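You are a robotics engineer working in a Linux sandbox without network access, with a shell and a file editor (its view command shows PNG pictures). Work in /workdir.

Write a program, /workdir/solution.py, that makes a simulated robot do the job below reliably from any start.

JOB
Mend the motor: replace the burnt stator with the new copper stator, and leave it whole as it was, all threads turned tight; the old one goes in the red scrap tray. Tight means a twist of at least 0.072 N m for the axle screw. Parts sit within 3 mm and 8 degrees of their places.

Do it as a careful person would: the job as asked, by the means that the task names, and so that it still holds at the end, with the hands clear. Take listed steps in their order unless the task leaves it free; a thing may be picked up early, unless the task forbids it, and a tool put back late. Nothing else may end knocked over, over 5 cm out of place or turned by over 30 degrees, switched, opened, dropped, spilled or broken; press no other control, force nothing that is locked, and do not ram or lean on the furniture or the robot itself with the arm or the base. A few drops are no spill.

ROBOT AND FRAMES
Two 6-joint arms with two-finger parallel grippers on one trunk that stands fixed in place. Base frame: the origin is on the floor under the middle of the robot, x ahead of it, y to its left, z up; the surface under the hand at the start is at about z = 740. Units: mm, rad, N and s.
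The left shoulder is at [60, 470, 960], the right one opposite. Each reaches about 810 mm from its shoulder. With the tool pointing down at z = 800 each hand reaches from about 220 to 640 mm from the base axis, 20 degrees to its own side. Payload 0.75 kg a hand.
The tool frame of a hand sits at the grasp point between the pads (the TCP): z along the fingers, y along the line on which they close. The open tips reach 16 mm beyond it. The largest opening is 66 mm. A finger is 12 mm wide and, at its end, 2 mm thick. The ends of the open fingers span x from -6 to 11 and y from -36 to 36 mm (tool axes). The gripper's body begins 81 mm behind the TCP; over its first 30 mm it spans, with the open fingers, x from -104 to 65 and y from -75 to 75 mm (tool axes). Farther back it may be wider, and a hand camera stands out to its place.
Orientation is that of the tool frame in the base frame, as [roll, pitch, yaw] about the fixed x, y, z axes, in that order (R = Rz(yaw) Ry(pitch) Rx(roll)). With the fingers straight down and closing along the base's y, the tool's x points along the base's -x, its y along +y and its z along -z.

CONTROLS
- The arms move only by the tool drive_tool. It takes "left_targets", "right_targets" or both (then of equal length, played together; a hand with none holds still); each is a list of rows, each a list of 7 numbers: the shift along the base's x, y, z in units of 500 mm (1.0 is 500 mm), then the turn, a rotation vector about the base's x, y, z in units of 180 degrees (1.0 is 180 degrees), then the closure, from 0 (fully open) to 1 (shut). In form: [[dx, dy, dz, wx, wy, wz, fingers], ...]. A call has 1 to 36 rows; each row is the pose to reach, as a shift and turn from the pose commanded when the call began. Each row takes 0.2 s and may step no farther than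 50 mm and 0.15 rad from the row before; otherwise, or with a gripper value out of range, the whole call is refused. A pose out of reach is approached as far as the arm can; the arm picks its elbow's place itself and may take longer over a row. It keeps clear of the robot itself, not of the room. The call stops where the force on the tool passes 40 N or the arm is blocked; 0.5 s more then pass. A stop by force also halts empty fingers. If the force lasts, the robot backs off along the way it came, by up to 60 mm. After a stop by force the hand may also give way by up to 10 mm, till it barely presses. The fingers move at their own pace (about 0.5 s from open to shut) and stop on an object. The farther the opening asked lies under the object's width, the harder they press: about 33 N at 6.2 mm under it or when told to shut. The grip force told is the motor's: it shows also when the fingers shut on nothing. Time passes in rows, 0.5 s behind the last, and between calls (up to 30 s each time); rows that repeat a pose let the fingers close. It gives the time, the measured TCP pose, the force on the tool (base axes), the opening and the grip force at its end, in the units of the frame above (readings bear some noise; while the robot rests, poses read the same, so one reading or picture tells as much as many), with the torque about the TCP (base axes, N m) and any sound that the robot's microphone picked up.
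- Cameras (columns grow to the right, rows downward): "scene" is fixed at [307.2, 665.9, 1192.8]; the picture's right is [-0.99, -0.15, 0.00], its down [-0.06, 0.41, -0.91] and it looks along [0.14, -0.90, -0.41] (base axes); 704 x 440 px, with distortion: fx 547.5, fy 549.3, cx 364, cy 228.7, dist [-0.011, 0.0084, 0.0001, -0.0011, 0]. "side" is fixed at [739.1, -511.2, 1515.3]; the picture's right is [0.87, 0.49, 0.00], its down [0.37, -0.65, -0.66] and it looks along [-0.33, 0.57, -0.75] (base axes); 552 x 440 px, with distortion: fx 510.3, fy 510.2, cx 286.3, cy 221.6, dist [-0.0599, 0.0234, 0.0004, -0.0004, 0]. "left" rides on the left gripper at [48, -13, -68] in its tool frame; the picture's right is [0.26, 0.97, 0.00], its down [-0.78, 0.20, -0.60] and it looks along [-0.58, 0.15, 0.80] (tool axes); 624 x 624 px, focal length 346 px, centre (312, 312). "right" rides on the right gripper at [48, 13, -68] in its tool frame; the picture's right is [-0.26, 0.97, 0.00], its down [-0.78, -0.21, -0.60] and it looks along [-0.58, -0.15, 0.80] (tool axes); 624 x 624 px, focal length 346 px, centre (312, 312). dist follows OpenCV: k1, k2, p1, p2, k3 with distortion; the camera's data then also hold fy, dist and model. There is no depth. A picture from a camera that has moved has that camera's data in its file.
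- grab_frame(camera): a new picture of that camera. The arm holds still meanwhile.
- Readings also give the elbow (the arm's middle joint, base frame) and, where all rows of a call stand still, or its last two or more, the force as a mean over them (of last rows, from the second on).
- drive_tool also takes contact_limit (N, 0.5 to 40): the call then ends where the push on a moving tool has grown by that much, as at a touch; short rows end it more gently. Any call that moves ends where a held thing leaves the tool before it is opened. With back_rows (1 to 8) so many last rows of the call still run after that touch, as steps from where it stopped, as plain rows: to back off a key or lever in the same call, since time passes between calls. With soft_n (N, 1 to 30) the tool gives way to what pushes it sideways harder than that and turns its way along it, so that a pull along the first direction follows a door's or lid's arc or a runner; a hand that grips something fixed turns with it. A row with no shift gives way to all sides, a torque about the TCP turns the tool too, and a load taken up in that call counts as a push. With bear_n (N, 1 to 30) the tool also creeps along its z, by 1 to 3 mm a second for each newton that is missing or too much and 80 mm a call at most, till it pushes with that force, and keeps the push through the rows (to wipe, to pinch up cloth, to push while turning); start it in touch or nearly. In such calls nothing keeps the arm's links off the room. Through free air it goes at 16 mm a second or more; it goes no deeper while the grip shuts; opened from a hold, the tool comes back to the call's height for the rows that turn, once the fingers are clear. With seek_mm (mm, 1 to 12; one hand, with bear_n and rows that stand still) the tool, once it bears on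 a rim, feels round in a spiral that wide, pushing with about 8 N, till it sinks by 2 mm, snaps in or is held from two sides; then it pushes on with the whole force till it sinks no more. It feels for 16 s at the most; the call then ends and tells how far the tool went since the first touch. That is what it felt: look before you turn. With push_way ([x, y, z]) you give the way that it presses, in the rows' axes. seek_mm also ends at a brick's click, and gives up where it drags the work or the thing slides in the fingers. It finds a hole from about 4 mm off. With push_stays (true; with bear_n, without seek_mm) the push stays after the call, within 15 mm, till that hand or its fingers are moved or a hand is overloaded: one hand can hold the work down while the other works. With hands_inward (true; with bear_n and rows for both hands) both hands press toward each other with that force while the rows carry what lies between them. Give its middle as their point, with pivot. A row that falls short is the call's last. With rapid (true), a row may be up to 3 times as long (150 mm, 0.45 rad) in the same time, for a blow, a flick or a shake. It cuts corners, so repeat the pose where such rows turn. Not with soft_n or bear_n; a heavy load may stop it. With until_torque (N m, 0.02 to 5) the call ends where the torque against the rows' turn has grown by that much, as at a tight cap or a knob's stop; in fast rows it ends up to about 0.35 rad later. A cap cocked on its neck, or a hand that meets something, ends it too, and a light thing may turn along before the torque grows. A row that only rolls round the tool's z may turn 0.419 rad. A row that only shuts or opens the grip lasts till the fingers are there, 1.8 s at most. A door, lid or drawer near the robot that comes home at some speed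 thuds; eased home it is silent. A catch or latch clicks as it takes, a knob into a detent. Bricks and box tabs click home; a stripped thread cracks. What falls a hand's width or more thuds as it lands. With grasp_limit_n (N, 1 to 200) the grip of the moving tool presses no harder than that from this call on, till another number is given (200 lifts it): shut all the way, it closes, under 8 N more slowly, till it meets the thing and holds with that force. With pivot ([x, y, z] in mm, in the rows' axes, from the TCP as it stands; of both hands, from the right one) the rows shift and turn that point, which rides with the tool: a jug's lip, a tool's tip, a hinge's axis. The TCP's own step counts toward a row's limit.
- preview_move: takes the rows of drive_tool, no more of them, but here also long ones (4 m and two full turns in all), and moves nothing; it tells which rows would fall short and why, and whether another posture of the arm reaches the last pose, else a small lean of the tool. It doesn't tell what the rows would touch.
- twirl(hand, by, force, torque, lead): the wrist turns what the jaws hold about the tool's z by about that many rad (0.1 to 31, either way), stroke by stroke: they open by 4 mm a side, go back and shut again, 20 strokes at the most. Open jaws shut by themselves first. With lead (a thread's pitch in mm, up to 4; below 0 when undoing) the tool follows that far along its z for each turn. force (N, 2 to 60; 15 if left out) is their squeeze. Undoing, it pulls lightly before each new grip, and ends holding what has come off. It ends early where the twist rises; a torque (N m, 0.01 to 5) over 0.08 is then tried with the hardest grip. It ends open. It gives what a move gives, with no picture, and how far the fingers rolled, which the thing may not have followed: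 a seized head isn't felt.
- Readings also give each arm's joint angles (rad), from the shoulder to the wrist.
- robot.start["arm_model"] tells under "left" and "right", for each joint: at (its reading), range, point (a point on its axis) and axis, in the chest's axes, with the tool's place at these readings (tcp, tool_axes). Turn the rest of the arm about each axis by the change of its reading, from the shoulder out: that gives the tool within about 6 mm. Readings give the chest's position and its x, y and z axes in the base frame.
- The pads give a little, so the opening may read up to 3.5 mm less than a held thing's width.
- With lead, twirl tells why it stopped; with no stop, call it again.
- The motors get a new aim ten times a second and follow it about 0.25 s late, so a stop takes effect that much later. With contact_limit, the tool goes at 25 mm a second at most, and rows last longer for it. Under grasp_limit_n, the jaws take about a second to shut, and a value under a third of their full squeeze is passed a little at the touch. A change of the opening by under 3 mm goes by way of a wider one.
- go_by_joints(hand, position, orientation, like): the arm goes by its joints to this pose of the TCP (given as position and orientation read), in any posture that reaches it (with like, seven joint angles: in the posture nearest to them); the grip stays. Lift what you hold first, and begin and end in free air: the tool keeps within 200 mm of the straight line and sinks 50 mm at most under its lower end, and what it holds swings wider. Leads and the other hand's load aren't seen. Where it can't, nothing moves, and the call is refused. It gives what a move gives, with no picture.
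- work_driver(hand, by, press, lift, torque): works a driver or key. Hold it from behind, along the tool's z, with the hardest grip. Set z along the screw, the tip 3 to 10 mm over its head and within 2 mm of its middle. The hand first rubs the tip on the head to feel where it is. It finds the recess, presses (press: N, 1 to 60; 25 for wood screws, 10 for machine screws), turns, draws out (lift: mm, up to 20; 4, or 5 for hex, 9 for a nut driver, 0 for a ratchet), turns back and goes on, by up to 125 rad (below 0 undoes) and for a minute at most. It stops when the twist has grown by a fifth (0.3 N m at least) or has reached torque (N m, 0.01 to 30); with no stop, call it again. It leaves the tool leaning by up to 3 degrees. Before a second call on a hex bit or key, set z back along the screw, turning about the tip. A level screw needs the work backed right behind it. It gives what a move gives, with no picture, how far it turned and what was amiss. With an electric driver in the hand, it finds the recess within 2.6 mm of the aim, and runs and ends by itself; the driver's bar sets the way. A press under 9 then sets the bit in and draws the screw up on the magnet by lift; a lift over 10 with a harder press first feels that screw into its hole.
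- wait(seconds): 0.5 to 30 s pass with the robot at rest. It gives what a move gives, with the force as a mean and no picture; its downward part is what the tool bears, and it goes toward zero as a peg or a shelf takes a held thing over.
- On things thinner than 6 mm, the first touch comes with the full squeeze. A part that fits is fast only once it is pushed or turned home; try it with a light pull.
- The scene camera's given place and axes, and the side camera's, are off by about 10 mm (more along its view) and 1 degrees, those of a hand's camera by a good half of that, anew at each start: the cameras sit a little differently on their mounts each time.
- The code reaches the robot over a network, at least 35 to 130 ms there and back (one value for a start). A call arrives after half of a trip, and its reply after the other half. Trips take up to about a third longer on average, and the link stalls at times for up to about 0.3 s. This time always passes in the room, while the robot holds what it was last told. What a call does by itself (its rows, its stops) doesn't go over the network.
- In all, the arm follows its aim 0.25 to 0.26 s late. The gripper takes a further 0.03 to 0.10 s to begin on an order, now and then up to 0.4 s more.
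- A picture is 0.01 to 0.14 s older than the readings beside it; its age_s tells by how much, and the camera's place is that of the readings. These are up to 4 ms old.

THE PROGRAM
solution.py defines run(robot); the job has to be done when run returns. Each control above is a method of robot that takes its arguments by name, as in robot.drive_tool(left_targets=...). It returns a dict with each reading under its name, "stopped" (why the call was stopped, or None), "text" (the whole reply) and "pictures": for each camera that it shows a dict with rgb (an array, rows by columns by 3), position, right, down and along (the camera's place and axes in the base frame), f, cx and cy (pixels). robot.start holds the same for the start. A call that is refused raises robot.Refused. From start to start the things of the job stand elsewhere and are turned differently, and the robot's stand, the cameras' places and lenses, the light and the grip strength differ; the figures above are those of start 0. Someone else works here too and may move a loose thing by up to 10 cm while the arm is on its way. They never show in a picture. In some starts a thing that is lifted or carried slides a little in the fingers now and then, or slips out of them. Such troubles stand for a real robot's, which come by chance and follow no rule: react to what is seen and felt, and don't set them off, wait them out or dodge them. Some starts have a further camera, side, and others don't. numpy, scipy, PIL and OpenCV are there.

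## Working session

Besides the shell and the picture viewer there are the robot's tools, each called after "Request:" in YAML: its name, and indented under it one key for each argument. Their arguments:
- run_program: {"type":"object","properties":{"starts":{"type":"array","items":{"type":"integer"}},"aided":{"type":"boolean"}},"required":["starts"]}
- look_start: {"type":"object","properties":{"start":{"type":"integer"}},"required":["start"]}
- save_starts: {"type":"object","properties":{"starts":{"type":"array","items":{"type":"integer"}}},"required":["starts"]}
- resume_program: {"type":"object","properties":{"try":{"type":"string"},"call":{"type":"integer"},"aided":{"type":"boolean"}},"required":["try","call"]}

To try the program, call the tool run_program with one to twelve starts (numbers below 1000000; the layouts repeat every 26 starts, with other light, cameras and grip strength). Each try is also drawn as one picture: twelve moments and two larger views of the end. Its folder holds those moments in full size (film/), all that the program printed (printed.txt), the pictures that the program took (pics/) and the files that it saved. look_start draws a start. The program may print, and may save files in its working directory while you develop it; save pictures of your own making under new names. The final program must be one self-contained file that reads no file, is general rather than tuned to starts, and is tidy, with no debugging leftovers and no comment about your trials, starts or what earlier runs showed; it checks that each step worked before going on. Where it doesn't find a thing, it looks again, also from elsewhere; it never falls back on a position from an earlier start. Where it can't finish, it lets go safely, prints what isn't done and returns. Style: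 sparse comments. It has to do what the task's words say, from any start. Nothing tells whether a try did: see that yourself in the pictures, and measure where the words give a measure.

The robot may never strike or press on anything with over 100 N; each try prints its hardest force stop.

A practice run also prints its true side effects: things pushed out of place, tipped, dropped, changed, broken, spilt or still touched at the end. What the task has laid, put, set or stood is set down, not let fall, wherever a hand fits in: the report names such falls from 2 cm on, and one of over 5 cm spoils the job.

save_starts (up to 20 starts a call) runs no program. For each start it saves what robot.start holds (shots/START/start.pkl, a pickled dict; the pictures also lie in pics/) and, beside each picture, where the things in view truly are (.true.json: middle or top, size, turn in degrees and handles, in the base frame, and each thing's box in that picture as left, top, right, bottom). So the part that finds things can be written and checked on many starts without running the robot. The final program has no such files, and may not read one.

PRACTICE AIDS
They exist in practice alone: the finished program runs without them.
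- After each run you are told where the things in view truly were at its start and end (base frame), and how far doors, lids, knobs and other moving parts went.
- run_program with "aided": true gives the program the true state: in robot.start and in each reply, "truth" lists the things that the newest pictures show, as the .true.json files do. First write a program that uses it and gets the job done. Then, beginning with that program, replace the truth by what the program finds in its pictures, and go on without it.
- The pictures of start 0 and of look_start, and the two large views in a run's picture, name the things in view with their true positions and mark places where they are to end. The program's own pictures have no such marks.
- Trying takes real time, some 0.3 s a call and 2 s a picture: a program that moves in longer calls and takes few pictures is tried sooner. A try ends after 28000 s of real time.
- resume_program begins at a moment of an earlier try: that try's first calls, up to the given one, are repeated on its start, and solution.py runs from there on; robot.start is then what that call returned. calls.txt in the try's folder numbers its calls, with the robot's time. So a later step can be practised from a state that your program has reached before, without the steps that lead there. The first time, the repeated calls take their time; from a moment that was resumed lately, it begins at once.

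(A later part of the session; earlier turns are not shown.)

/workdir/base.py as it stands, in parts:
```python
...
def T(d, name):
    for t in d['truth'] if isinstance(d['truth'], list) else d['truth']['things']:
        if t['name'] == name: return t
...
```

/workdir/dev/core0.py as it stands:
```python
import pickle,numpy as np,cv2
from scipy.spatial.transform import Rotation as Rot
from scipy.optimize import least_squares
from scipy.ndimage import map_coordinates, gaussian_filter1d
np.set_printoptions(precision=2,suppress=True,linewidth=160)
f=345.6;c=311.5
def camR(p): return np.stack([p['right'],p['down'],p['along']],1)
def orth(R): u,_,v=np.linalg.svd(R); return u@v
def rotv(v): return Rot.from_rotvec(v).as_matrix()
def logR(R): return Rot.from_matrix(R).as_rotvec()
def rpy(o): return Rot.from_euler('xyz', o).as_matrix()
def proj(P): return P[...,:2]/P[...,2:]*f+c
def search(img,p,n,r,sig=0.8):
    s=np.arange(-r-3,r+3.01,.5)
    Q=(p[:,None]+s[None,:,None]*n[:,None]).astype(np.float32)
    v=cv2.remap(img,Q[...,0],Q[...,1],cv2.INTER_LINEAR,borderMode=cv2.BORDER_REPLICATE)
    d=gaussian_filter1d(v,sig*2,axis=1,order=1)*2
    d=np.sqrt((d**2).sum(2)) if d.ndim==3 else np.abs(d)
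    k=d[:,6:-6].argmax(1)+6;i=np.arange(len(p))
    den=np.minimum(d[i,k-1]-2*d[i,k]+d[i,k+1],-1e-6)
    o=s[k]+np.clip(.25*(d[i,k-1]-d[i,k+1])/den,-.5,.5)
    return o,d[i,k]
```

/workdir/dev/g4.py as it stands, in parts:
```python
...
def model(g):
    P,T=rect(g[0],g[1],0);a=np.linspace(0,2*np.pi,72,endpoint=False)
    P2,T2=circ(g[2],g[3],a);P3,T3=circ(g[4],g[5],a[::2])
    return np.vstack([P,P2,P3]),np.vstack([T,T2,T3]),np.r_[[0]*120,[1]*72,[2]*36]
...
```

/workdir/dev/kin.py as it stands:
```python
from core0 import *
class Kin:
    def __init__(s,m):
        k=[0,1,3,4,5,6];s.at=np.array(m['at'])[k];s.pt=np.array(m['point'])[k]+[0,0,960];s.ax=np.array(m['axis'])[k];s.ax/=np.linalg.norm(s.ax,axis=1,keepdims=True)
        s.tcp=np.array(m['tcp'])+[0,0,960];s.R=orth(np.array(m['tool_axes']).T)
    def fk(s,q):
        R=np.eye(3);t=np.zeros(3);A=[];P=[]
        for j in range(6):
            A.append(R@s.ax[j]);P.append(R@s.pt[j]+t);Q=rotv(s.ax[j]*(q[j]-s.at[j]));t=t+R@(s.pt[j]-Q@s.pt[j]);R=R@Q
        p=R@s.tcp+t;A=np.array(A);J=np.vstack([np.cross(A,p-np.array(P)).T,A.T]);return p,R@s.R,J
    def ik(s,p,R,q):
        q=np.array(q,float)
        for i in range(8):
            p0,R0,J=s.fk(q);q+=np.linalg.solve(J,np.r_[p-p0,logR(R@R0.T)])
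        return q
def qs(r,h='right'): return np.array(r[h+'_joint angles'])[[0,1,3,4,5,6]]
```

```bash
cd /workdir; cat > dev/k1.py <<'E'
from kin import *
np.set_printoptions(precision=1)
for s in (1,):
    D=pickle.load(open(f'runs/006_start{s}/log.pkl','rb'));K=Kin(pickle.load(open(f'shots/{s}/start.pkl','rb'))['arm_model']['right'])
    prev=None
    for d in D[:80]:
        r=d['r'];q=K.ik(np.array(r['right_position']),rpy(r['right_orientation']),qs(r));J=K.fk(q)[2];J[:3]/=1000
        tau=J.T@np.r_[r['right_contact_force'],r['right_torque']]
        fm=lambda v,p='%6.1f':''.join(p%x for x in v)
        if prev is not None: print(d['tag'][:4],'dq',fm(1000*(q-prev)),' e',fm(1000*(d['qc']-q)),' tau',fm(tau,'%6.2f'))
        prev=q
E
python3 dev/k1.py
```

```text
ramp dq   -0.6   1.9  -2.0  -0.3  -3.5  -0.5  e   -1.4  12.4 -20.1   3.7   5.9   0.5  tau  -0.40  0.43  2.56 -0.06  2.01  0.04
ramp dq    0.9   0.3  -0.6  -1.3  -1.3   1.3  e   -1.0  13.6 -21.0   7.0   9.2   1.3  tau   0.43  0.12  1.20  0.27  1.09  0.02
ramp dq   -0.5   1.6  -1.5   3.0   0.2   5.8  e    0.7  13.5 -21.0   6.0  11.0  -2.5  tau   0.19  1.09  2.79 -0.01  1.61 -0.05
ramp dq    0.9   3.3  -1.7  -1.0   0.4   2.2  e    1.0  11.7 -20.8   9.0  12.6  -2.7  tau  -0.16  0.97  2.94 -0.16  1.91 -0.06
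ramp dq    2.5   0.3  -1.2   0.7   1.7   1.3  e   -0.4  12.9 -21.2  10.3  12.9  -2.0  tau   0.06  0.00  1.25 -0.06  0.98 -0.07
ramp dq    2.1   1.0  -1.4   0.0   0.4   2.1  e   -1.3  13.5 -21.3  12.3  14.5  -2.2  tau  -0.25 -0.23  0.98 -0.18  0.89 -0.01
ramp dq    2.3   3.8  -4.8   0.7   9.5   9.1  e   -2.4  11.1 -18.0  13.6   6.9  -9.2  tau   0.10  0.97  3.05 -0.03  1.93 -0.03
ramp dq    0.3   0.8  -1.7   9.0   0.3  -1.4  e   -1.6  11.9 -17.8   6.6   8.6  -5.9  tau   0.13  0.19  1.94 -0.06  1.37 -0.01
ramp dq   -0.4   1.1  -1.2   1.3   1.7  -0.8  e    0.0  12.3 -18.1   7.2   8.9  -3.1  tau  -0.34  1.06  2.72 -0.19  1.60 -0.00
ramp dq    0.0   0.5  -0.9  -0.0   0.4   0.0  e    1.2  13.3 -18.7   9.2  10.5  -1.1  tau   0.03  0.64  2.23 -0.10  1.45 -0.05
ramp dq    2.4   5.3  -3.2  -0.7   4.9   1.5  e    0.0   9.5 -16.9  11.9   7.6  -0.6  tau   0.06  0.70  2.78 -0.05  1.84 -0.04
ramp dq    2.1  -1.2   1.4   0.1  -0.3   2.1  e   -0.9  12.1 -19.9  13.9   9.8  -0.8  tau  -0.02  0.11  1.58 -0.10  1.21 -0.01
ramp dq   -0.3   1.0  -1.4  10.5   1.2   3.7  e    0.6  12.6 -19.9   5.4  10.7  -2.4  tau  -0.02  0.55  1.96 -0.06  1.30  0.01
ramp dq    0.1   0.3  -0.2   0.1  -0.1   2.1  e    1.6  13.8 -21.2   7.3  12.8  -2.6  tau   0.30 -0.56 -0.05 -0.01  0.22 -0.06
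ramp dq    1.8   4.6  -6.0   0.7  10.0   0.6  e    1.0  10.7 -16.7   8.6   4.8  -1.2  tau  -0.08  0.89  2.87 -0.14  1.82 -0.04
ramp dq    2.0   0.6  -1.4  -0.0   0.8  -0.0  e    0.3  11.6 -16.8  10.6   6.0   0.8  tau  -0.29  0.27  1.57 -0.19  1.16 -0.02
ramp dq    1.2  -0.4   1.0   0.0  -0.7   1.2  e    0.3  13.5 -19.3  12.6   8.7   1.7  tau  -0.07 -0.23  1.01 -0.12  0.90 -0.04
ramp dq    0.8   1.2  -1.7   9.2   0.9   4.2  e    0.7  13.8 -19.1   5.4   9.8  -0.5  tau  -0.03 -0.17  1.52 -0.10  1.32 -0.01
ramp dq   -0.0   0.3   0.4   0.0  -0.8   1.0  e    1.9  14.9 -21.1   7.4  12.6   0.5  tau   0.32 -0.05  1.53  0.04  1.26 -0.02
ramp dq    1.9   7.0  -8.2  -0.2  11.9   1.9  e    1.2   9.5 -14.4   9.6   2.7   0.6  tau  -0.09  0.95  3.06 -0.18  1.95 -0.05
ramp dq    2.3  -0.5   1.3  -1.2  -2.3   2.6  e    0.1  11.5 -17.1  12.8   7.0  -0.1  tau   0.00 -0.39  0.79 -0.09  0.79  0.00
ramp dq    1.5   0.7  -0.6   0.8   0.6   2.3  e   -0.2  12.3 -18.0  14.0   8.4  -0.3  tau   0.47 -0.07  1.12  0.10  0.95 -0.01
ramp dq    0.1  -0.7   0.5   9.9  -0.1   2.4  e    0.9  14.5 -20.1   6.1  10.5  -0.8  tau  -0.02  0.24  1.54 -0.14  1.16 -0.02
ramp dq    0.4   6.0  -5.6  -0.6   6.7   0.6  e    1.6  10.0 -16.0   8.7   5.9   0.6  tau  -0.12  1.34  3.38 -0.14  2.05 -0.01
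ramp dq    2.1   0.7  -0.5   0.1  -0.2   2.0  e    0.8  10.8 -17.0  10.6   8.1   0.6  tau   0.10  0.28  1.75 -0.00  1.29  0.01
ramp dq    2.3  -0.8   1.0   0.1  -0.4   2.2  e   -0.3  13.1 -19.5  12.5  10.4   0.4  tau  -0.49  0.59  1.73 -0.28  1.14 -0.05
ramp dq   -0.5   1.2  -1.8   1.3   2.1  -0.8  e   -1.0  10.3 -16.2   9.2   6.3  -0.8  tau   0.22  0.70  2.49 -0.02  1.60 -0.02
ramp dq   -0.0  -0.1  -0.1  -0.0   0.3   0.0  e   -2.2   8.9 -14.5   7.2   4.1  -2.8  tau  -0.21  0.89  2.54 -0.13  1.55  0.02
ramp dq   -0.3   0.0  -0.1  -0.0   0.0  -0.3  e   -3.1   7.4 -13.0   5.2   2.0  -4.5  tau   0.31  1.16  2.97  0.00  1.79 -0.04
ramp dq   -0.6  -0.3  -0.1  -3.3  -6.1   0.3  e   -3.7   6.2 -11.3   6.4   6.2  -6.8  tau   0.50 -1.48 -1.63  0.33 -0.52  0.01
ramp dq   -1.6   0.5  -0.2  -0.0  -0.3  -0.6  e   -3.3   4.2  -9.6   4.5   4.5  -8.2  tau  -0.18 -0.67 -0.86  0.06 -0.25 -0.01
ramp dq   -1.6  -0.1   0.6  -0.1  -0.4  -1.6  e   -2.8   2.8  -8.7   2.5   2.9  -8.5  tau   0.08 -1.00 -1.09  0.12 -0.41  0.01
ramp dq   -2.3  -0.2   2.1  -1.6  -3.2  -4.9  e   -1.7   1.5  -9.3   2.1   4.0  -5.6  tau  -0.41 -1.51 -2.09  0.02 -0.90  0.06
ramp dq   -1.6   0.7   2.5  -1.8  -1.7  -6.2  e   -1.3  -0.7 -10.3   2.0   3.7  -1.4  tau   0.16 -1.14 -2.18  0.19 -1.16  0.05
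ramp dq   -1.1  -0.0   0.7  -3.0  -0.9  -0.3  e   -1.4  -2.2  -9.5   2.9   2.6  -3.1  tau   0.35 -0.81 -2.24  0.29 -1.39  0.02
ramp dq   -1.7   0.5  -0.2   0.7   0.4   0.1  e   -1.0  -4.2  -7.8   0.2   0.2  -5.2  tau  -0.00  0.11 -0.38  0.12 -0.34  0.05
ramp dq   -1.1   0.1  -1.0  -6.8   1.2  -1.1  e   -1.1  -5.7  -5.4   5.0  -3.0  -6.1  tau  -0.56 -0.21 -0.72 -0.13 -0.43 -0.01
ramp dq   -0.6  -1.7   3.7  -2.8  -3.6   0.1  e   -1.7  -5.5  -7.6   5.9  -1.3  -8.2  tau   0.46 -0.23 -1.36  0.25 -0.97 -0.00
ramp dq    0.6   0.4   4.4  -0.5  -7.0   0.7  e   -3.5  -7.5 -10.5   4.4   3.7 -10.9  tau  -0.12 -0.58 -2.67  0.05 -1.80  0.01
ramp dq   -0.4   0.2   1.0  -1.7  -2.5  -8.9  e   -4.3  -9.2 -10.0   4.1   4.2  -4.0  tau  -0.28 -0.56 -2.90  0.02 -1.98  0.08
ramp dq   -1.6   1.0  -2.8  -0.1   1.9  -1.5  e   -3.9 -11.6  -5.7   2.2   0.3  -4.5  tau  -0.57  0.53 -1.78 -0.09 -1.56  0.02
ramp dq   -3.6  -1.3   2.7   1.5  -2.7  -2.1  e   -1.5 -11.8  -6.9  -1.4   1.0  -4.4  tau   0.32  0.76 -1.30  0.21 -1.40  0.03
ramp dq   -0.1  -0.8   3.1 -10.4  -3.2   1.0  e   -2.6 -12.5  -8.5   7.0   2.2  -7.4  tau   0.02  0.38 -1.11  0.11 -1.01  0.02
ramp dq   -0.0  -0.1  -0.1  -0.0   0.2   0.0  e   -3.8 -13.9  -6.9   5.0  -0.1  -9.4  tau  -0.33  0.61 -0.96 -0.02 -1.06  0.06
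ramp dq   -0.4  -0.3   3.0  -1.5  -4.2  -3.0  e   -4.6 -15.1  -8.3   4.4   2.1  -8.4  tau  -0.10  0.07 -2.99  0.05 -2.34  0.01
ramp dq   -2.9  -3.2   8.1  -0.2  -4.7  -6.9  e   -2.9 -13.4 -14.9   2.7   4.8  -3.5  tau  -0.22  1.94  0.60 -0.01 -0.57 -0.01
ramp dq    0.0  -0.4  -0.5  -8.0  -2.0   0.5  e   -4.1 -14.5 -12.9   8.6   4.9  -6.0  tau  -0.39  0.37 -2.56 -0.04 -2.12  0.02
ramp dq   -0.1   0.0  -0.8  -0.0   0.7  -0.1  e   -5.2 -16.0 -10.6   6.7   2.1  -7.9  tau   0.21  0.86 -1.16  0.15 -1.27  0.02
ramp dq   -2.6   0.3  -0.5   0.0   0.2   1.3  e   -3.7 -17.8  -8.6   4.6  -0.1 -11.2  tau  -0.02 -0.02 -2.51  0.10 -1.94  0.03
ramp dq   -0.5  -1.5   2.4  -0.0  -3.7  -9.5  e   -4.4 -17.7  -9.5   2.6   1.6  -3.8  tau   0.33  0.09 -2.05  0.11 -1.57  0.00
ramp dq   -0.6  -2.7  -0.1  -4.9  -1.3  -2.2  e   -5.0 -16.6  -7.9   5.5   0.8  -3.6  tau  -0.09 -0.10 -3.08  0.01 -2.35 -0.01
ramp dq   -2.0  -0.9   0.9  -0.0  -0.0  -1.0  e   -4.3 -17.2  -7.3   3.5  -1.2  -4.6  tau   0.32  0.10 -2.80  0.17 -2.23  0.06
rand dq    0.1  -1.3  -0.6  13.3  -9.4  -6.9  e   -3.9   2.1 -20.9   8.2   0.7  -0.7  tau   0.32  1.11  2.19  0.03  1.45  0.00
rand dq   18.7  -2.7   3.7 -44.3  16.7   4.5  e   -0.2 -19.6  -6.9   1.4   9.3   0.5  tau   0.47  0.55 -2.57  0.17 -2.55  0.01
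rand dq  -27.7  -1.1  -0.1  20.3 -22.8   1.4  e   -2.2  -0.6 -18.2  12.4  -0.3  -7.4  tau  -0.24  0.94  1.70 -0.14  1.13 -0.01
rand dq  -14.8 -11.8  15.6  -4.7   1.9  28.7  e   -1.3 -17.0  -8.4   3.6  11.5   1.4  tau  -0.30  0.18 -2.25 -0.04 -2.09  0.02
rand dq   39.2   0.8 -10.7   3.6   3.0  -8.3  e   -1.3   7.8 -13.5   6.4  -4.1  -5.2  tau   0.04  1.16  3.19 -0.04  2.22  0.01
rand dq  -15.9  -5.5  -0.5  22.0  12.2   7.4  e   -2.8 -22.5  -6.0  12.7   5.2  -2.2  tau   0.41  1.61 -0.77  0.01 -1.54 -0.05
rand dq  -21.7  -0.1  -1.5 -28.6   1.9  -8.8  e   -0.7   5.6 -14.8   4.4   1.1  -8.5  tau   0.02  1.30  2.93  0.11  1.82  0.01
rand dq   26.8  -0.8  15.6  13.3  -5.7  -0.4  e   -2.5 -11.5  -4.9   9.3   1.8  -4.5  tau   0.36 -0.74 -2.34  0.02 -1.49 -0.01
rand dq  -19.6   8.0  -3.0   6.1 -13.7  -2.5  e   -3.5  10.1 -18.4  14.1   2.4  -7.7  tau  -0.31  0.73  2.68 -0.16  2.03 -0.02
rand dq   -5.4 -15.1   6.1  16.1  24.8 -10.5  e   -5.6 -16.9  -6.9  11.8  16.3 -11.2  tau   0.34  0.06 -2.87  0.05 -2.54 -0.04
rand dq    6.5   0.4 -15.4  -8.7   3.6 -12.7  e    0.5  -7.8 -10.5   4.1  -0.2  -5.3  tau  -0.26  1.29  1.97 -0.02  1.04  0.04
rand dq   -5.1   9.7  14.1  15.3 -41.6   2.9  e   -5.3  12.0  -9.2  12.4   3.5  -0.7  tau   0.17 -0.55 -0.22 -0.06  0.18 -0.10
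rand dq   32.0   1.4  -9.5 -40.4  26.1  17.8  e   -1.7  -2.3 -17.4   1.4   8.8  -0.5  tau   0.26  1.11  2.04  0.18  1.04  0.02
rand dq    2.9  14.5   1.1  -3.1   9.1 -38.5  e    2.6  13.3 -10.9   5.7  11.6   1.1  tau  -0.42 -0.62 -0.01 -0.23  0.12 -0.02
rand dq   -3.9 -11.4   1.5   2.3 -12.4  16.8  e   -3.2 -19.7 -10.6   7.8   0.2  -2.9  tau   0.02  0.86 -1.54 -0.09 -1.51 -0.01
rand dq   -0.7  -7.4 -12.5 -17.6 -11.5   3.2  e   -2.3 -17.4 -18.4   4.2   0.0  -4.2  tau   0.02  2.53  1.00  0.12 -0.17  0.02
rand dq  -29.9  -0.3  -2.7  35.9   4.3   0.6  e   -1.6  10.8 -13.2  11.9  18.5  -2.1  tau   0.09 -1.60 -1.58 -0.05 -0.73 -0.00
rand dq   40.2   0.6  27.3  -6.8   3.4 -17.9  e   -0.4  14.1 -14.0  -1.4  11.9  -2.7  tau   0.34 -1.28 -0.76  0.21  0.13  0.02
rand dq   -3.9   2.9 -28.8  -9.8   0.8  24.2  e   -2.3  -8.3 -16.6   2.5  -1.7   4.8  tau   0.10  1.46  1.27  0.17  0.50  0.04
rand dq   -3.7  -2.3  -1.1   3.4  12.3  -4.9  e   -4.6 -21.6 -14.5  10.6   7.3  -3.9  tau  -0.14  2.25  0.70 -0.11 -0.62  0.01
rand dq  -11.3   5.1  11.9   1.5 -11.8  -1.6  e   -3.7  12.8  -8.6   9.2   5.5  -4.5  tau  -0.07 -0.47 -0.15 -0.03  0.13  0.01
rand dq  -35.8  -1.7 -14.1  -0.8  -7.7   8.7  e    1.3 -19.8 -18.7   2.4   2.2  -2.5  tau  -0.31  1.72  0.44 -0.05 -0.30  0.02
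wait dq    0.1  -1.8  -2.3  -1.0  -0.3   0.3  e    1.2 -18.0 -16.5   3.4   2.5  -2.8  tau  -0.36  1.65 -0.47 -0.12 -1.00 -0.00
wait dq    0.6  -1.0  -0.9  -0.5  -0.3   0.7  e    0.6 -16.9 -15.6   3.9   2.7  -3.5  tau  -0.17  0.74 -1.32 -0.03 -1.33  0.02
c dq -148.7 216.9-391.4  11.7 191.9-179.2  e    3.2  16.6 -36.0   5.1  21.2  -3.1  tau   0.26  1.13  3.09  0.06  2.53  0.02
rand dq   23.4  11.8   0.1   7.7   7.9  13.2  e   -1.4  15.8 -24.5   7.8  17.2   0.5  tau  -0.01 -0.42  0.71 -0.09  0.94 -0.02
rand dq   -4.1   4.3 -37.9  -3.7 -11.9 -36.8  e   -2.8   0.5 -27.8   0.3   5.1  -5.2  tau  -0.18  1.31  2.20  0.04  1.71  0.03
```

```bash
mkdir -p /workdir/src; cd /workdir; cat > src/a_geom.py <<'E'
"""Replace the burnt stator of the lift motor: strip the axle, swap the stator, rebuild, tighten."""
import cv2
import numpy as np
from scipy.ndimage import gaussian_filter1d
from scipy.spatial.transform import Rotation

UP = np.array([0., 0., 1.])
DOWN = np.diag([-1., 1., -1.])
JOINTS = [0, 1, 3, 4, 5, 6]


class Trouble(Exception):
    pass


def vec(*v):
    return np.array(v, float)


def norm(v):
    return float(np.linalg.norm(v))


def unit(v):
    return v / (np.linalg.norm(v, axis=-1, keepdims=True) + 1e-12)


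def rot(v):
    return Rotation.from_rotvec(v).as_matrix()


def rotvec(R):
    return Rotation.from_matrix(R).as_rotvec()


def spin(angle):
    return rot([0, 0, angle])


def orthonormal(R):
    u, _, v = np.linalg.svd(R)
    return u @ v


def between(a, b):
    """The least turn that takes direction a to b."""
    axis = np.cross(a, b)
    return unit(axis) * np.arctan2(norm(axis), a @ b)


def wrap(a, period=2 * np.pi):
    return (a + period / 2) % period - period / 2


def facing(yaw, lean=0.):
    """Tool axes with the fingers down, the camera looking toward yaw and the tips swung that way by lean."""
    return spin(yaw) @ rot([0, -lean, 0]) @ DOWN


class Chain:
    def __init__(self, model, chest):
        self.at = np.array(model['at'])[JOINTS]
        self.limits = np.array(model['range'])[JOINTS]
        self.points = np.array(model['point'])[JOINTS] + chest
        self.axes = unit(np.array(model['axis'])[JOINTS])
        self.tcp = np.array(model['tcp']) + chest
        self.R = orthonormal(np.array(model['tool_axes']).T)
        self.shoulder = self.points[1]
        self.span = norm(self.points[2] - self.shoulder) + norm(self.points[4] - self.points[2])
        self.hand = norm(self.tcp - self.points[4])

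    def forward(self, q):
        R, t, axes, points = np.eye(3), np.zeros(3), [], []
        turns = Rotation.from_rotvec(self.axes * (q - self.at)[:, None]).as_matrix()
        for axis, point, Q in zip(self.axes, self.points, turns):
            axes.append(R @ axis)
            points.append(R @ point + t)
            t = t + R @ (point - Q @ point)
            R = R @ Q
        p = R @ self.tcp + t
        return p, R @ self.R, np.vstack([np.cross(axes, p - np.array(points)).T, np.transpose(axes)])

    def inverse(self, p, R, q):
        q = np.array(q, float)
        for _ in range(40):
            p0, R0, J = self.forward(q)
            step = np.linalg.lstsq(J, np.r_[p - p0, rotvec(R @ R0.T)], rcond=None)[0]
            q += step / max(1, np.abs(step).max() / .3)
            q[2] = max(q[2], .3)
            if np.abs(step).max() < 1e-6:
                break
        return q

    def slack(self, p, R):
        """How much farther the wrist could go from the shoulder at this tool pose."""
        return self.span - norm(p - self.hand * R[:, 2] - self.shoulder)
E
python3 - <<'E'
import sys,pickle; sys.path.insert(0,'/workdir/src')
from a_geom import *
d=pickle.load(open('/workdir/shots/1/start.pkl','rb'))
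for h in ('left','right'):
    K=Chain(d['arm_model'][h],np.array(d['chest position']));print(K.span,K.hand,K.points,K.axes)
    for p in ([515,-100,820],[565,-200,820],[465,-50,820],[465,-50,900],[300,-300,760]):
        p=np.array(p,float)
        if h=='right':q=K.inverse(p,DOWN,K.at);print(p,K.slack(p,DOWN),q.round(2),K.forward(q)[0].round(1))
E
```

```text
605.85749550172 199.73267133846687 [[  60.1  470.1  912. ]
 [  60.1  470.1  960. ]
 [ 186.7  279.4 1162.9]
 [ 297.1  112.9 1172.6]
 [ 352.3   29.7 1177.5]
 [ 351.    31.1 1072.7]] [[ 0.          0.         -1.        ]
 [ 0.83323306  0.55292194  0.        ]
 [ 0.83323306  0.55292194  0.        ]
 [-0.55231268  0.8322191  -0.04860112]
 [ 0.83330569  0.55280378 -0.00310002]
 [ 0.01270034 -0.01360037  0.99982685]]
605.8861386746562 199.7172501312794 [[  60.1 -469.9  911.9]
 [  60.1 -469.9  960. ]
 [ 181.3 -426.8 1237.5]
 [ 368.4 -360.3 1213.8]
 [ 462.  -327.  1202. ]
 [ 460.7 -327.4 1097.3]] [[ 0.00000000e+00  0.00000000e+00  1.00000000e+00]
 [-3.35005722e-01  9.42216093e-01  0.00000000e+00]
 [-3.35005722e-01  9.42216093e-01  0.00000000e+00]
 [ 9.35627433e-01  3.32609752e-01 -1.18203466e-01]
 [-3.34885301e-01  9.42258640e-01  6.99969276e-04]
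 [-1.28001389e-02 -3.80004125e-03 -9.99910854e-01]]
[ 515. -100.  820.] 16.542291703092587 [0.68 1.04 0.66 0.   1.44 0.68] [ 515. -100.  820.]
[ 565. -200.  820.] 30.268062200991494 [0.49 0.96 0.83 0.   1.36 0.49] [ 565. -200.  820.]
[465. -50. 820.] 19.519214331850435 [0.8  1.02 0.7  0.   1.42 0.8 ] [465. -50. 820.]
[465. -50. 900.] 6.068724802529232 [0.8  1.   0.48 0.   1.66 0.8 ] [465. -50. 900.]
[ 300. -300.  760.] 311.91658251706997 [0.62 0.33 2.32 0.   0.49 0.61] [ 300. -300.  760.]
```

```bash
cd /workdir; cat > src/b_edges.py <<'E'


def sample(image, p):
    p = np.asarray(p, np.float32)
    flat = p.reshape(-1, p.shape[-2], 2)
    out = cv2.remap(image, flat[..., 0], flat[..., 1], cv2.INTER_LINEAR, borderMode=cv2.BORDER_REPLICATE)
    return out.reshape(p.shape[:-1] + image.shape[2:])


class Shot:
    """A picture with the place (t) and axes (R) of its camera; covered marks what the hand hides."""

    def __init__(self, picture, R=None, t=None):
        self.rgb = np.asarray(picture['rgb'])[..., :3]
        self.image = self.rgb.astype(np.float32)
        self.f = vec(picture['f'], picture.get('fy', picture['f']))
        self.c = vec(picture['cx'], picture['cy']) - .5
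        self.R = orthonormal(np.stack([picture[k] for k in ('right', 'down', 'along')], 1)) if R is None else R
        self.t = np.array(picture['position'], float) if t is None else t
        self.covered = np.zeros(self.rgb.shape[:2], np.uint8)
        self.cache = {}

    def project(self, P):
        X = (P - self.t) @ self.R
        return X[..., :2] / np.maximum(X[..., 2:], 1) * self.f + self.c

    def ray(self, p):
        u = (np.asarray(p, float) - self.c) / self.f
        return np.concatenate([u, np.ones_like(u[..., :1])], -1) @ self.R.T

    def drop(self, p, z):
        d = self.ray(p)
        return self.t + d * ((z - self.t[2]) / np.minimum(d[..., 2:], -1e-3))

    def sees(self, p, margin=5):
        h, w = self.covered.shape
        i = np.clip(np.rint(p), 0, [w - 1, h - 1]).astype(int)
        return (p > margin).all(-1) & (p < [w - margin, h - margin]).all(-1) & (self.covered[i[..., 1], i[..., 0]] == 0)

    def across(self, P, T):
        """Image points and outward normals of edge points P that run anticlockwise along T."""
        p = self.project(P)
        d = unit(self.project(P + .01 * T) - p)
        return p, np.stack([-d[..., 1], d[..., 0]], -1)

    def slopes(self):
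        if 'slopes' not in self.cache:
            g = cv2.GaussianBlur(np.sqrt(self.image + 8), (0, 0), 1.3)
            self.cache['slopes'] = [cv2.Sobel(g, cv2.CV_32F, a, 1 - a, scale=.125) for a in (1, 0)]
        return self.cache['slopes']

    def contrast(self, p, n):
        gx, gy = self.slopes()
        return np.linalg.norm(sample(gx, p) * n[..., :1] + sample(gy, p) * n[..., 1:], axis=-1)

    def edges(self, p, n, reach):
        """Offset along n and strength of the sharpest edge near each p."""
        s = np.arange(-reach - 3, reach + 3.01, .5)
        profile = sample(self.image, p[:, None] + s[:, None] * n[:, None])
        d = 2 * np.linalg.norm(gaussian_filter1d(profile, 1.6, axis=1, order=1), axis=2)
        peak = (d[:, 6:-6] >= d[:, 5:-7]) & (d[:, 6:-6] >= d[:, 7:-5])
        rank = np.where(peak, np.sqrt(d[:, 6:-6]) / (1 + .5 * (s[6:-6] / reach) ** 2), 0)
        i, k = np.arange(len(p)), rank.argmax(1) + 6
        bend = np.minimum(d[i, k - 1] - 2 * d[i, k] + d[i, k + 1], -1e-6)
        return s[k] + np.clip(.25 * (d[i, k - 1] - d[i, k + 1]) / bend, -.5, .5), d[i, k] * peak.any(1)


class Fit:
    def __init__(self, R, t, share, count, information):
        self.R, self.t, self.share, self.count, self.information = R, t, share, count, information


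def fit_outline(shot, outline, R, t, prior, reaches=(4, 2.5, 1.5, 1.5), centre=None):
    """Pose (R, t) that lays outline(camera place in the thing's frame) on the picture's edges.

    prior holds the standard deviations of shift and turn about centre (the first guess if left out)."""
    R0, t0 = (R, t) if centre is None else centre
    stiff = np.diag(1 / np.asarray(prior, float) ** 2) if np.ndim(prior) == 1 else prior
    share, count, information = 0., 0, np.zeros((6, 6))
    for reach in reaches:
        P, T = outline((shot.t - t) @ R)
        p, n = shot.across(P @ R.T + t, T @ R.T)
        seen = shot.sees(p)
        if seen.sum() < 8:
            return Fit(R, t, 0., 0, np.zeros((6, 6)))
        P, p, n = P[seen], p[seen], n[seen]
        offset, strength = shot.edges(p, n, reach)
        goal, found = p + offset[:, None] * n, strength > 2
        for scale in (reach / 2, reach / 3, reach / 4, reach / 4):
            W = P @ R.T + t
            X = (W - shot.t) @ shot.R
            e = ((X[:, :2] / X[:, 2:] * shot.f + shot.c - goal) * n).sum(1)
            m = n * shot.f / X[:, 2:]
            g = np.c_[m, -(m * X[:, :2]).sum(1) / X[:, 2]] @ shot.R.T
            A = np.c_[g, np.cross(W - t, g)]
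            weight = found / (1 + (e / scale) ** 2) ** 1.5 * min(1, 25 / len(e)) / scale ** 2
            information = A.T @ (A * weight[:, None])
            x = -np.linalg.solve(information + stiff, A.T @ (weight * e) + stiff @ np.r_[t - t0, rotvec(R @ R0.T)])
            R, t = rot(x[3:]) @ R, t + x[:3]
        good = found & (np.abs(e) < .9)
        share, count = good.mean(), int(good.sum())
    return Fit(R, t, share, count, information)


def best_shift(shot, outline, R, t, shifts):
    """Of the given shifts of a thing, the one that shows most contrast along its outline."""
    P, T = outline((shot.t - t) @ R)
    every = max(1, len(P) // 90)
    p, n = shot.across((P[::every] @ R.T + t)[None] + shifts[:, None], (T[::every] @ R.T)[None])
    seen = shot.sees(p)
    score = (np.tanh(shot.contrast(p, n) / .5) * seen).sum(1) / (seen.sum(1) + .15 * p.shape[1])
    return t + shifts[score.argmax()], score.max()


def grid(half, step):
    axes = [np.arange(-np.floor(h / step), np.floor(h / step) + .5) * step for h in half]
    return np.stack(np.meshgrid(*axes, indexing='ij'), -1).reshape(-1, len(half))


def ring(radius, z, count=72):
    a = np.linspace(0, 2 * np.pi, count, endpoint=False)
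    return np.c_[radius * np.cos(a), radius * np.sin(a), z + 0 * a], np.c_[-np.sin(a), np.cos(a), 0 * a]


def frame(a, b, z, count=30):
    corners = np.array([[a, -b, z], [a, b, z], [-a, b, z], [-a, -b, z]])
    sides = np.roll(corners, -1, 0) - corners
    P = corners[:, None] + np.linspace(.04, .96, count)[:, None] * sides[:, None]
    return P.reshape(-1, 3), np.repeat(unit(sides), count, 0)


def turned_away(edge, eye):
    """Edge points whose side wall the eye can't see, so that they lie on the silhouette."""
    P, T = edge
    return (np.cross(T, UP) * (eye - P)).sum(1) < 0


def behind(P, eye, radius, low, high, axis=(0, 0)):
    """Points that an upright cylinder hides from an eye above them."""
    start = np.maximum(low, P[:, 2])
    slant = (eye - P)[:, :2] / np.maximum(eye[2] - P[:, 2:], 1)
    a = P[:, :2] - axis + slant * (start - P[:, 2])[:, None]
    d = slant * (high - start)[:, None]
    s = np.clip(-(a * d).sum(1) / ((d * d).sum(1) + 1e-9), 0, 1)
    return (start < high) & (np.linalg.norm(a + s[:, None] * d, axis=1) < radius)


def only(edge, keep):
    return edge[0][keep], edge[1][keep]


def joined(*edges):
    return np.vstack([e[0] for e in edges]), np.vstack([e[1] for e in edges])


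# The three straight edges of a fingertip, in tool axes from its pad's plane.
FINGER = np.array([[[10.5, 7.36, 4.], [8.1, 2.01, 16.15]],
                   [[8.1, 0., 16.15], [-1.6, -.13, 15.84]],
                   [[-1.6, -.13, 15.84], [-5.9, 1.08, 4.05]]])
TIP = 16.


def finger_outline(width):
    edges = []
    for side in (-1, 1):
        for (a, b), s in zip(FINGER, (np.linspace(-.8, .9, 24), np.linspace(.15, .85, 8), np.linspace(.1, 1.8, 24))):
            P = (a + s[:, None] * (b - a) + [0, width / 2, 0]) * [1, side, 1]
            edges.append((P, np.tile(unit(b - a) * [side, 1, side], (len(s), 1))))
    return joined(*edges)


def find_mount(picture, R, t, width):
    """Place of a hand camera in its tool frame, from the outline of the dark fingers."""
    shot, outline = Shot(picture, R, t), finger_outline(width)
    light = cv2.GaussianBlur(np.log(shot.image.max(2) + 10), (0, 0), 2)
    shifts = (grid((13, 13, 18), 1.5) * [1, 1, 1.5]) @ R.T
    p, n = shot.across(outline[0][None, ::2] + shifts[:, None], outline[1][None, ::2])
    score = np.clip(sample(light, p + 5 * n) - sample(light, p - 5 * n), -1, 1).mean(1)
    fit = fit_outline(shot, lambda eye: outline, np.eye(3), shifts[score.argmax()], [30] * 3 + [.03] * 3, (7, 4, 2, 1.5, 1.5))
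    return fit.R.T @ R, fit.R.T @ (t - fit.t), fit.share


def cover_fingers(shot, p, R, width):
    for side in (-1, 1):
        a, b, c = FINGER[0], FINGER[1], FINGER[2]
        corners = np.array([a[1], b[0], b[1], c[0] + 5.2 * (c[1] - c[0]), a[1] + 5.2 * (a[0] - a[1]), [22, 0, -47]])
        points = shot.project(((corners + [0, width / 2, 0]) * [1, side, 1]) @ R.T + p)
        hull = cv2.convexHull(np.rint(points).astype(np.int32))
        cv2.fillConvexPoly(shot.covered, hull, 1)
        cv2.polylines(shot.covered, [hull], True, 1, 9)
E
cat > dev/t1.py <<'E'
import sys,pickle; sys.path.insert(0,'/workdir/src')
exec(open('src/a_geom.py').read()+open('src/b_edges.py').read())
np.set_printoptions(precision=2,suppress=True,linewidth=160)
import time
for h in ('right','left'):
    o=[]
    for s in range(0,26):
        d=pickle.load(open(f'shots/{s}/start.pkl','rb'));p=d['pictures'][h];S=Shot(p)
        Rt=Rotation.from_euler('xyz',d[h+'_orientation']).as_matrix();R0=Rt.T@S.R;t0=Rt.T@(S.t-d[h+'_position'])
        t1=time.time();R,t,sh=find_mount(p,R0,t0,d[h+'_gripper_width']);o.append(np.r_[np.degrees(rotvec(R@R0.T)),t-t0,sh,time.time()-t1])
    o=np.array(o);print(o[:4],o.mean(0),o.std(0),o[:,6].min())
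L=pickle.load(open('runs/004_start1/log.pkl','rb'));ims=[]
d=L[0];S=Shot(d['pic']);Rt=Rotation.from_euler('xyz',d['read']['right_orientation']).as_matrix();R,t,sh=find_mount(d['pic'],Rt.T@S.R,Rt.T@(S.t-d['read']['right_position']),66.1)
for d in (L[0],L[2],L[4]):
    S=Shot(d['pic'],R,t);cover_fingers(S,np.zeros(3),np.eye(3),d['read']['right_gripper_width']);im=S.rgb.copy();im[S.covered>0,0]+=80;ims.append(im[::2,::2])
cv2.imwrite('m.png',np.hstack(ims)[...,::-1])
E
python3 dev/t1.py
```

```text
[[  0.01   0.06   0.06   0.9    6.56   5.14   0.98   0.19]
 [ -0.16   0.46   1.49  -7.54  -1.89  13.41   1.     0.14]
 [  0.37   0.56  -0.    11.15  -1.42 -10.19   0.96   0.14]
 [  0.01  -0.04  -0.93  -4.33   1.61  -0.95   1.     0.13]] [ 0.1   0.11  0.13 -0.17  0.33 -0.05  0.99  0.14] [0.34 0.31 0.41 5.47 3.07 5.48 0.01 0.01] 0.9642857142857143
[[  0.05  -0.58  -0.42   0.23   0.48  -3.41   1.     0.13]
 [ -0.04   0.44  -0.58   2.87  -4.42 -10.35   1.     0.13]
 [ -0.49   0.39  -0.66   0.24   0.68  -0.59   0.99   0.13]
 [  0.18  -0.37  -0.27   3.71  -1.34   4.92   1.     0.13]] [-0.07  0.11 -0.2  -0.5  -0.68  2.32  1.    0.13] [0.31 0.35 0.29 3.07 3.22 5.03 0.01 0.  ] 0.9732142857142857
```

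View /workdir/m.png

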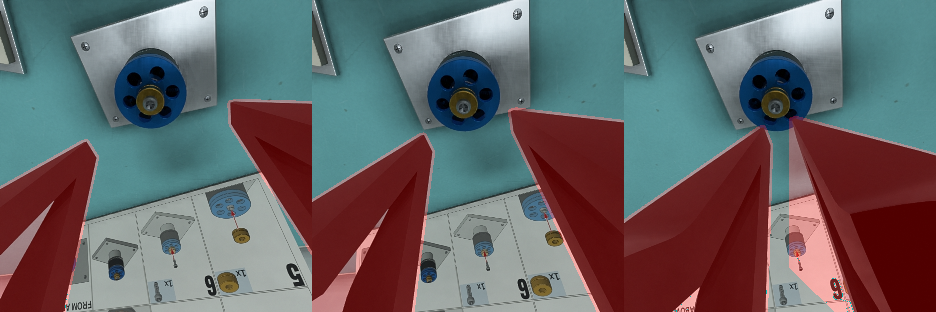

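```bash
cd /workdir; sed -i 's/\[22, 0, -47\]/[24, 30, -44]/' src/b_edges.py; cat > src/c_arm.py <<'E'


# Half the play that friction leaves each joint about its command, rad.
PLAY = vec(2.5, 14, 5.5, 4, 5, 3.5) / 1000
OPEN = 66.


class Arm:
    """One arm, in true coordinates: readings corrected by the joint offsets that the pictures reveal."""

    def __init__(self, robot, hand, state):
        self.robot, self.hand, self.state = robot, hand, state
        self.chain = Chain(robot.start['arm_model'][hand], np.array(robot.start['chest position']))
        self.offsets = np.zeros(6)
        self.aim = self.q
        self.strain = np.zeros(6)
        self.closure = 0.
        nominal = Shot(robot.start['pictures'][hand])
        p, R = self.read_pose()
        self.given_mount = self.mount = (R.T @ nominal.R, R.T @ (nominal.t - p))

    def reading(self, name):
        return self.state[f'{self.hand}_{name}']

    def read_pose(self):
        return np.array(self.reading('position'), float), Rotation.from_euler('xyz', self.reading('orientation')).as_matrix()

    @property
    def q(self):
        return self.chain.inverse(*self.read_pose(), np.array(self.reading('joint angles'))[JOINTS])

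    @property
    def pose(self):
        return self.chain.forward(self.q + self.offsets)[:2]

    @property
    def p(self):
        return self.pose[0]

    @property
    def R(self):
        return self.pose[1]

    @property
    def width(self):
        return self.reading('gripper_width')

    def joints_for(self, p, R):
        return self.chain.inverse(p, R, self.q + self.offsets) - self.offsets

    def note(self, reply):
        self.state.update({k: v for k, v in reply.items() if k.startswith(('left_', 'right_')) or k == 't'})
        return reply

    def resync(self):
        self.aim, self.strain = self.q, np.zeros(6)

    def play(self, aims, closures=None, **options):
        """Send joint aims as rows of drive_tool; a step that is too long for a row is split."""
        p0, R0, _ = self.chain.forward(self.aim)
        before, start, rows, last = self.q, self.aim, [], (p0, R0)
        closures = [self.closure] * len(aims) if closures is None else closures
        for aim, closure in zip(aims, closures):
            p, R, _ = self.chain.forward(aim)
            turn = rotvec(R @ last[1].T)
            parts = int(max(norm(p - last[0]) / 48, norm(turn) / .145)) + 1
            for s in np.arange(1, parts + 1) / parts:
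                shift = last[0] + s * (p - last[0]) - p0
                rows.append([*map(float, shift / 500), *map(float, rotvec(rot(s * turn) @ last[1] @ R0.T) / np.pi), float(closure)])
            last = (p, R)
        reply = self.note(self.robot.drive_tool(**{self.hand + '_targets': rows}, **options))
        self.closure = closures[-1]
        if reply['stopped'] or 'bear_n' in options or 'soft_n' in options:
            self.resync()
        else:
            self.aim = np.array(aims[-1])
            moved = self.q - before
            self.strain = np.clip(self.strain + self.aim - start - moved, -1.5 * PLAY, 1.5 * PLAY)
            went = np.abs(moved) > .004
            self.strain[went] = (np.sign(moved) * PLAY)[went]
        return reply

    def path(self, p, R, step):
        """Joint aims along the straight line to a pose, each leading its joint by the friction's play."""
        p0, R0 = self.pose
        turn = rotvec(R @ R0.T)
        count = min(30, int(max(norm(p - p0) / step, norm(turn) / .13)) + 1)
        q = self.q
        rest, strain, aims = self.aim - q - self.strain, self.strain.copy(), []
        for s in np.arange(1, count + 1) / count:
            q_next = self.chain.inverse(p0 + s * (p - p0), rot(s * turn) @ R0, q + self.offsets) - self.offsets
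            change = q_next - q
            strain = np.where(np.abs(change) * count > .0015, np.sign(change) * PLAY, strain)
            aims.append(q_next + rest + strain)
            q = q_next
        return aims

    def move(self, p, R=None, step=40., **options):
        return self.play(self.path(np.array(p, float), self.R if R is None else R, step), **options)

    def shift(self, d, **options):
        return self.move(self.p + d, **options)

    def grip(self, width, **options):
        closure = float(np.clip(1 - width / OPEN, 0, 1))
        return self.play([self.aim] * 2, [closure] * 2, **options)

    def calibrate_camera(self, picture):
        R, t, share = find_mount(picture, *self.given_mount, self.width)
        if share > .85:
            self.mount = (R, t)
        return share > .85

    def picture(self):
        return self.robot.grab_frame(camera=self.hand)['pictures'][self.hand]

    def look(self, picture=None):
        p, R = self.pose
        shot = Shot(picture or self.picture(), R @ self.mount[0], p + R @ self.mount[1])
        shot.q = self.q
        cover_fingers(shot, p, R, self.width)
        return shot
E
cat > dbg.py <<'E'

import pickle
np.set_printoptions(precision=2, suppress=True, linewidth=170)
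LOG = []
class Spy:
    def __init__(s, robot):
        s.r = robot; s.start = robot.start; s.Refused = robot.Refused; s.truth = robot.start.get('truth'); s.n = 0; s.quiet = False
    def __getattr__(s, name):
        f = getattr(s.r, name)
        def g(**k):
            r = f(**k); s.n += 1
            if r.get('truth'): s.truth = r['truth']
            extra = [l for l in r['text'].split('\n') if not l.startswith(('left_', 'right_', 'chest', 't:', 'taken', 'right joints', 'left joints'))]
            if (extra or r['stopped']) and not s.quiet: print('  #%d %s' % (s.n, name), {a: b for a, b in k.items() if 'targets' not in a}, r['stopped'], extra)
            return r
        return g
    def thing(s, name):
        for t in s.truth or []:
            if t['name'] == name: return t
    def show(s, *names):
        for n in names:
            t = s.thing(n); print('   TRUE', n, t and (t['centre'], t['yaw'], t['tilt']))
def keep(shot, tag, **k):
    LOG.append(dict(tag=tag, rgb=shot.rgb, R=shot.R, t=shot.t, covered=np.packbits(shot.covered), **k))
def dump():
    pickle.dump(LOG, open('log.pkl', 'wb'))
E
cat > src/d_motor.py <<'E'


PLATE = (44.1, 59.)


def plate_outline(eye, top=71.):
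    edge = frame(*PLATE, 0)
    return only(edge, turned_away(edge, eye) & ~behind(edge[0], eye, 26.5, 18, top))


def whole_motor_outline(eye):
    bell, washer = ring(24.05, 58), ring(8.8, 67.1, 36)
    return joined(plate_outline(eye), only(bell, turned_away(bell, eye) & ~behind(bell[0], eye, 9.5, 58, 71)),
                  only(washer, turned_away(washer, eye) & ~behind(washer[0], eye, 5, 67, 71)))


class Survey:
    """Joint offsets of one arm and the motor's place, from that arm's views of the motor."""

    def __init__(self, arm, R, t):
        self.arm, self.R, self.t, self.views = arm, R, t, []

    def add(self, shot, fit):
        p, R = self.arm.chain.forward(shot.q + self.arm.offsets)[:2]
        noise = np.diag(vec(.4, .4, .5, .002, .002, .003) ** 2)
        weight = np.linalg.inv(np.linalg.inv(fit.information + np.diag(vec(1, 1, 1, 100, 100, 100) * 1e-3)) + noise)
        self.views.append((shot.q, R.T @ fit.R, R.T @ (fit.t - p), weight))
        for _ in range(3):
            H = np.diag(np.r_[[1 / .04 ** 2] * 6, 1e-6, 1e-6, 1 / 3 ** 2, 1e-3])
            b = H @ np.r_[self.arm.offsets, 0, 0, self.t[2] - 750, 0]
            for q, R_seen, t_seen, weight in self.views:
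                p, R, J = self.arm.chain.forward(q + self.arm.offsets)
                e = np.r_[p + R @ t_seen - self.t, rotvec(R @ R_seen @ self.R.T)]
                A = np.c_[J, -np.eye(6)[:, [0, 1, 2, 5]]]
                A[:3, :6] += np.cross(J[3:].T, R @ t_seen).T
                H, b = H + A.T @ weight @ A, b + A.T @ weight @ e
            x = -np.linalg.solve(H, b)
            self.arm.offsets = self.arm.offsets + x[:6]
            self.t, self.R = self.t + x[6:9], spin(x[9]) @ self.R


def acquire(shot, R, t):
    best = None
    for turn in (-.12, -.06, 0, .06, .12):
        t1, score = best_shift(shot, whole_motor_outline, spin(turn) @ R, t, grid((30, 30, 0), 1.5))
        if best is None or score > best[0]:
            best = score, spin(turn) @ R, t1
    return fit_outline(shot, whole_motor_outline, best[1], best[2], [20, 20, 20, .1, .1, .1], (10, 7, 5, 3, 2, 1.5, 1.5))
E
cat > x_common.py <<'E'
def setup(robot):
    robot = Spy(robot); state = {k: v for k, v in robot.start.items() if k.startswith(('left_', 'right_'))}
    a, l = Arm(robot, 'right', state), Arm(robot, 'left', state)
    print(a.calibrate_camera(robot.start['pictures']['right']), l.calibrate_camera(robot.start['pictures']['left']))
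    l.move([330, 330, 1000], facing(0))
    m = np.array(robot.thing('rotor bell')['centre']); m[2] = 750
    S = Survey(a, np.eye(3), m)
    a.move(np.r_[a.p[:2], 1000]); 
    for i, (d, yaw, lean) in enumerate((([-50, -30, 200], 0, .1), ([-90, -40, 150], .3, .25), ([-20, -30, 160], -.5, -.05), ([-10, 0, 115], 0, 0))):
        a.move(S.t + d, facing(yaw, lean)); s = a.look()
        f = acquire(s, S.R, S.t); print('view', f.share, f.count, f.t - S.t, np.degrees(rotvec(f.R @ S.R.T)))
        S.add(s, f); print('   ', S.t, np.degrees(a.offsets))
    return robot, a, l, S
def settle(a, p, R, tol=(.6, .8), n=8):
    for i in range(n):
        e = p - a.p
        if norm(e[:2]) < tol[0] and abs(e[2]) < tol[1] and norm(rotvec(R @ a.R.T)) < .015: break
        a.move(p, R, step=10)
    print('settle', i, p - a.p, np.degrees(rotvec(R @ a.R.T)))
def check(a, S, outline, tag=''):
    s = a.look(); f = fit_outline(s, outline, S.R, S.t, [1.5, 1.5, 1.5, .005, .005, .01]); keep(s, tag, mt=f.t, mR=f.R, p=a.p, Rt=a.R, w=a.width)
    print('check', tag, '%.2f' % f.share, f.count, f.t - S.t, np.degrees(rotvec(f.R @ S.R.T)), 'tcp', a.p - f.t, 'F', a.reading('contact_force')); return f
E
cat > e5.py <<'E'
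def run(robot):
    robot, a, l, S = setup(robot)
    a.grip(20)
    settle(a, S.t + [0, 0, 95], DOWN); f = check(a, S, whole_motor_outline, 'above')
    a.grip(13)
    settle(a, f.t + [1.5, 0, 89], DOWN); f = check(a, S, whole_motor_outline, 'above')
    a.shift([0, 0, -12], step=1, contact_limit=4); f = check(a, S, whole_motor_outline, 'touch')
    settle(a, f.t + [1, 0, 84], DOWN); f = check(a, S, whole_motor_outline, 'ready')
    a.grip(0); print(a.width, a.reading('finger_force')); f = check(a, S, whole_motor_outline, 'shut')
    robot.show('axle screw')
    for i in range(4):
        r = a.note(robot.twirl(hand='right', by=-12, force=30, lead=-.8)); a.resync(); print(a.p - S.t, a.width, r['t'], a.reading('joint angles'))
        f = check(a, S, whole_motor_outline, 'tw'); robot.show('axle screw', 'brass cup washer', 'rotor bell')
    dump()
E
cat > b.sh <<'E'
#!/bin/bash
cd /workdir; cat src/*.py dbg.py x_common.py $1 > solution.py; python3 -m py_compile solution.py
E
chmod +x b.sh; ./b.sh e5.py
```

```text
(no output)
```

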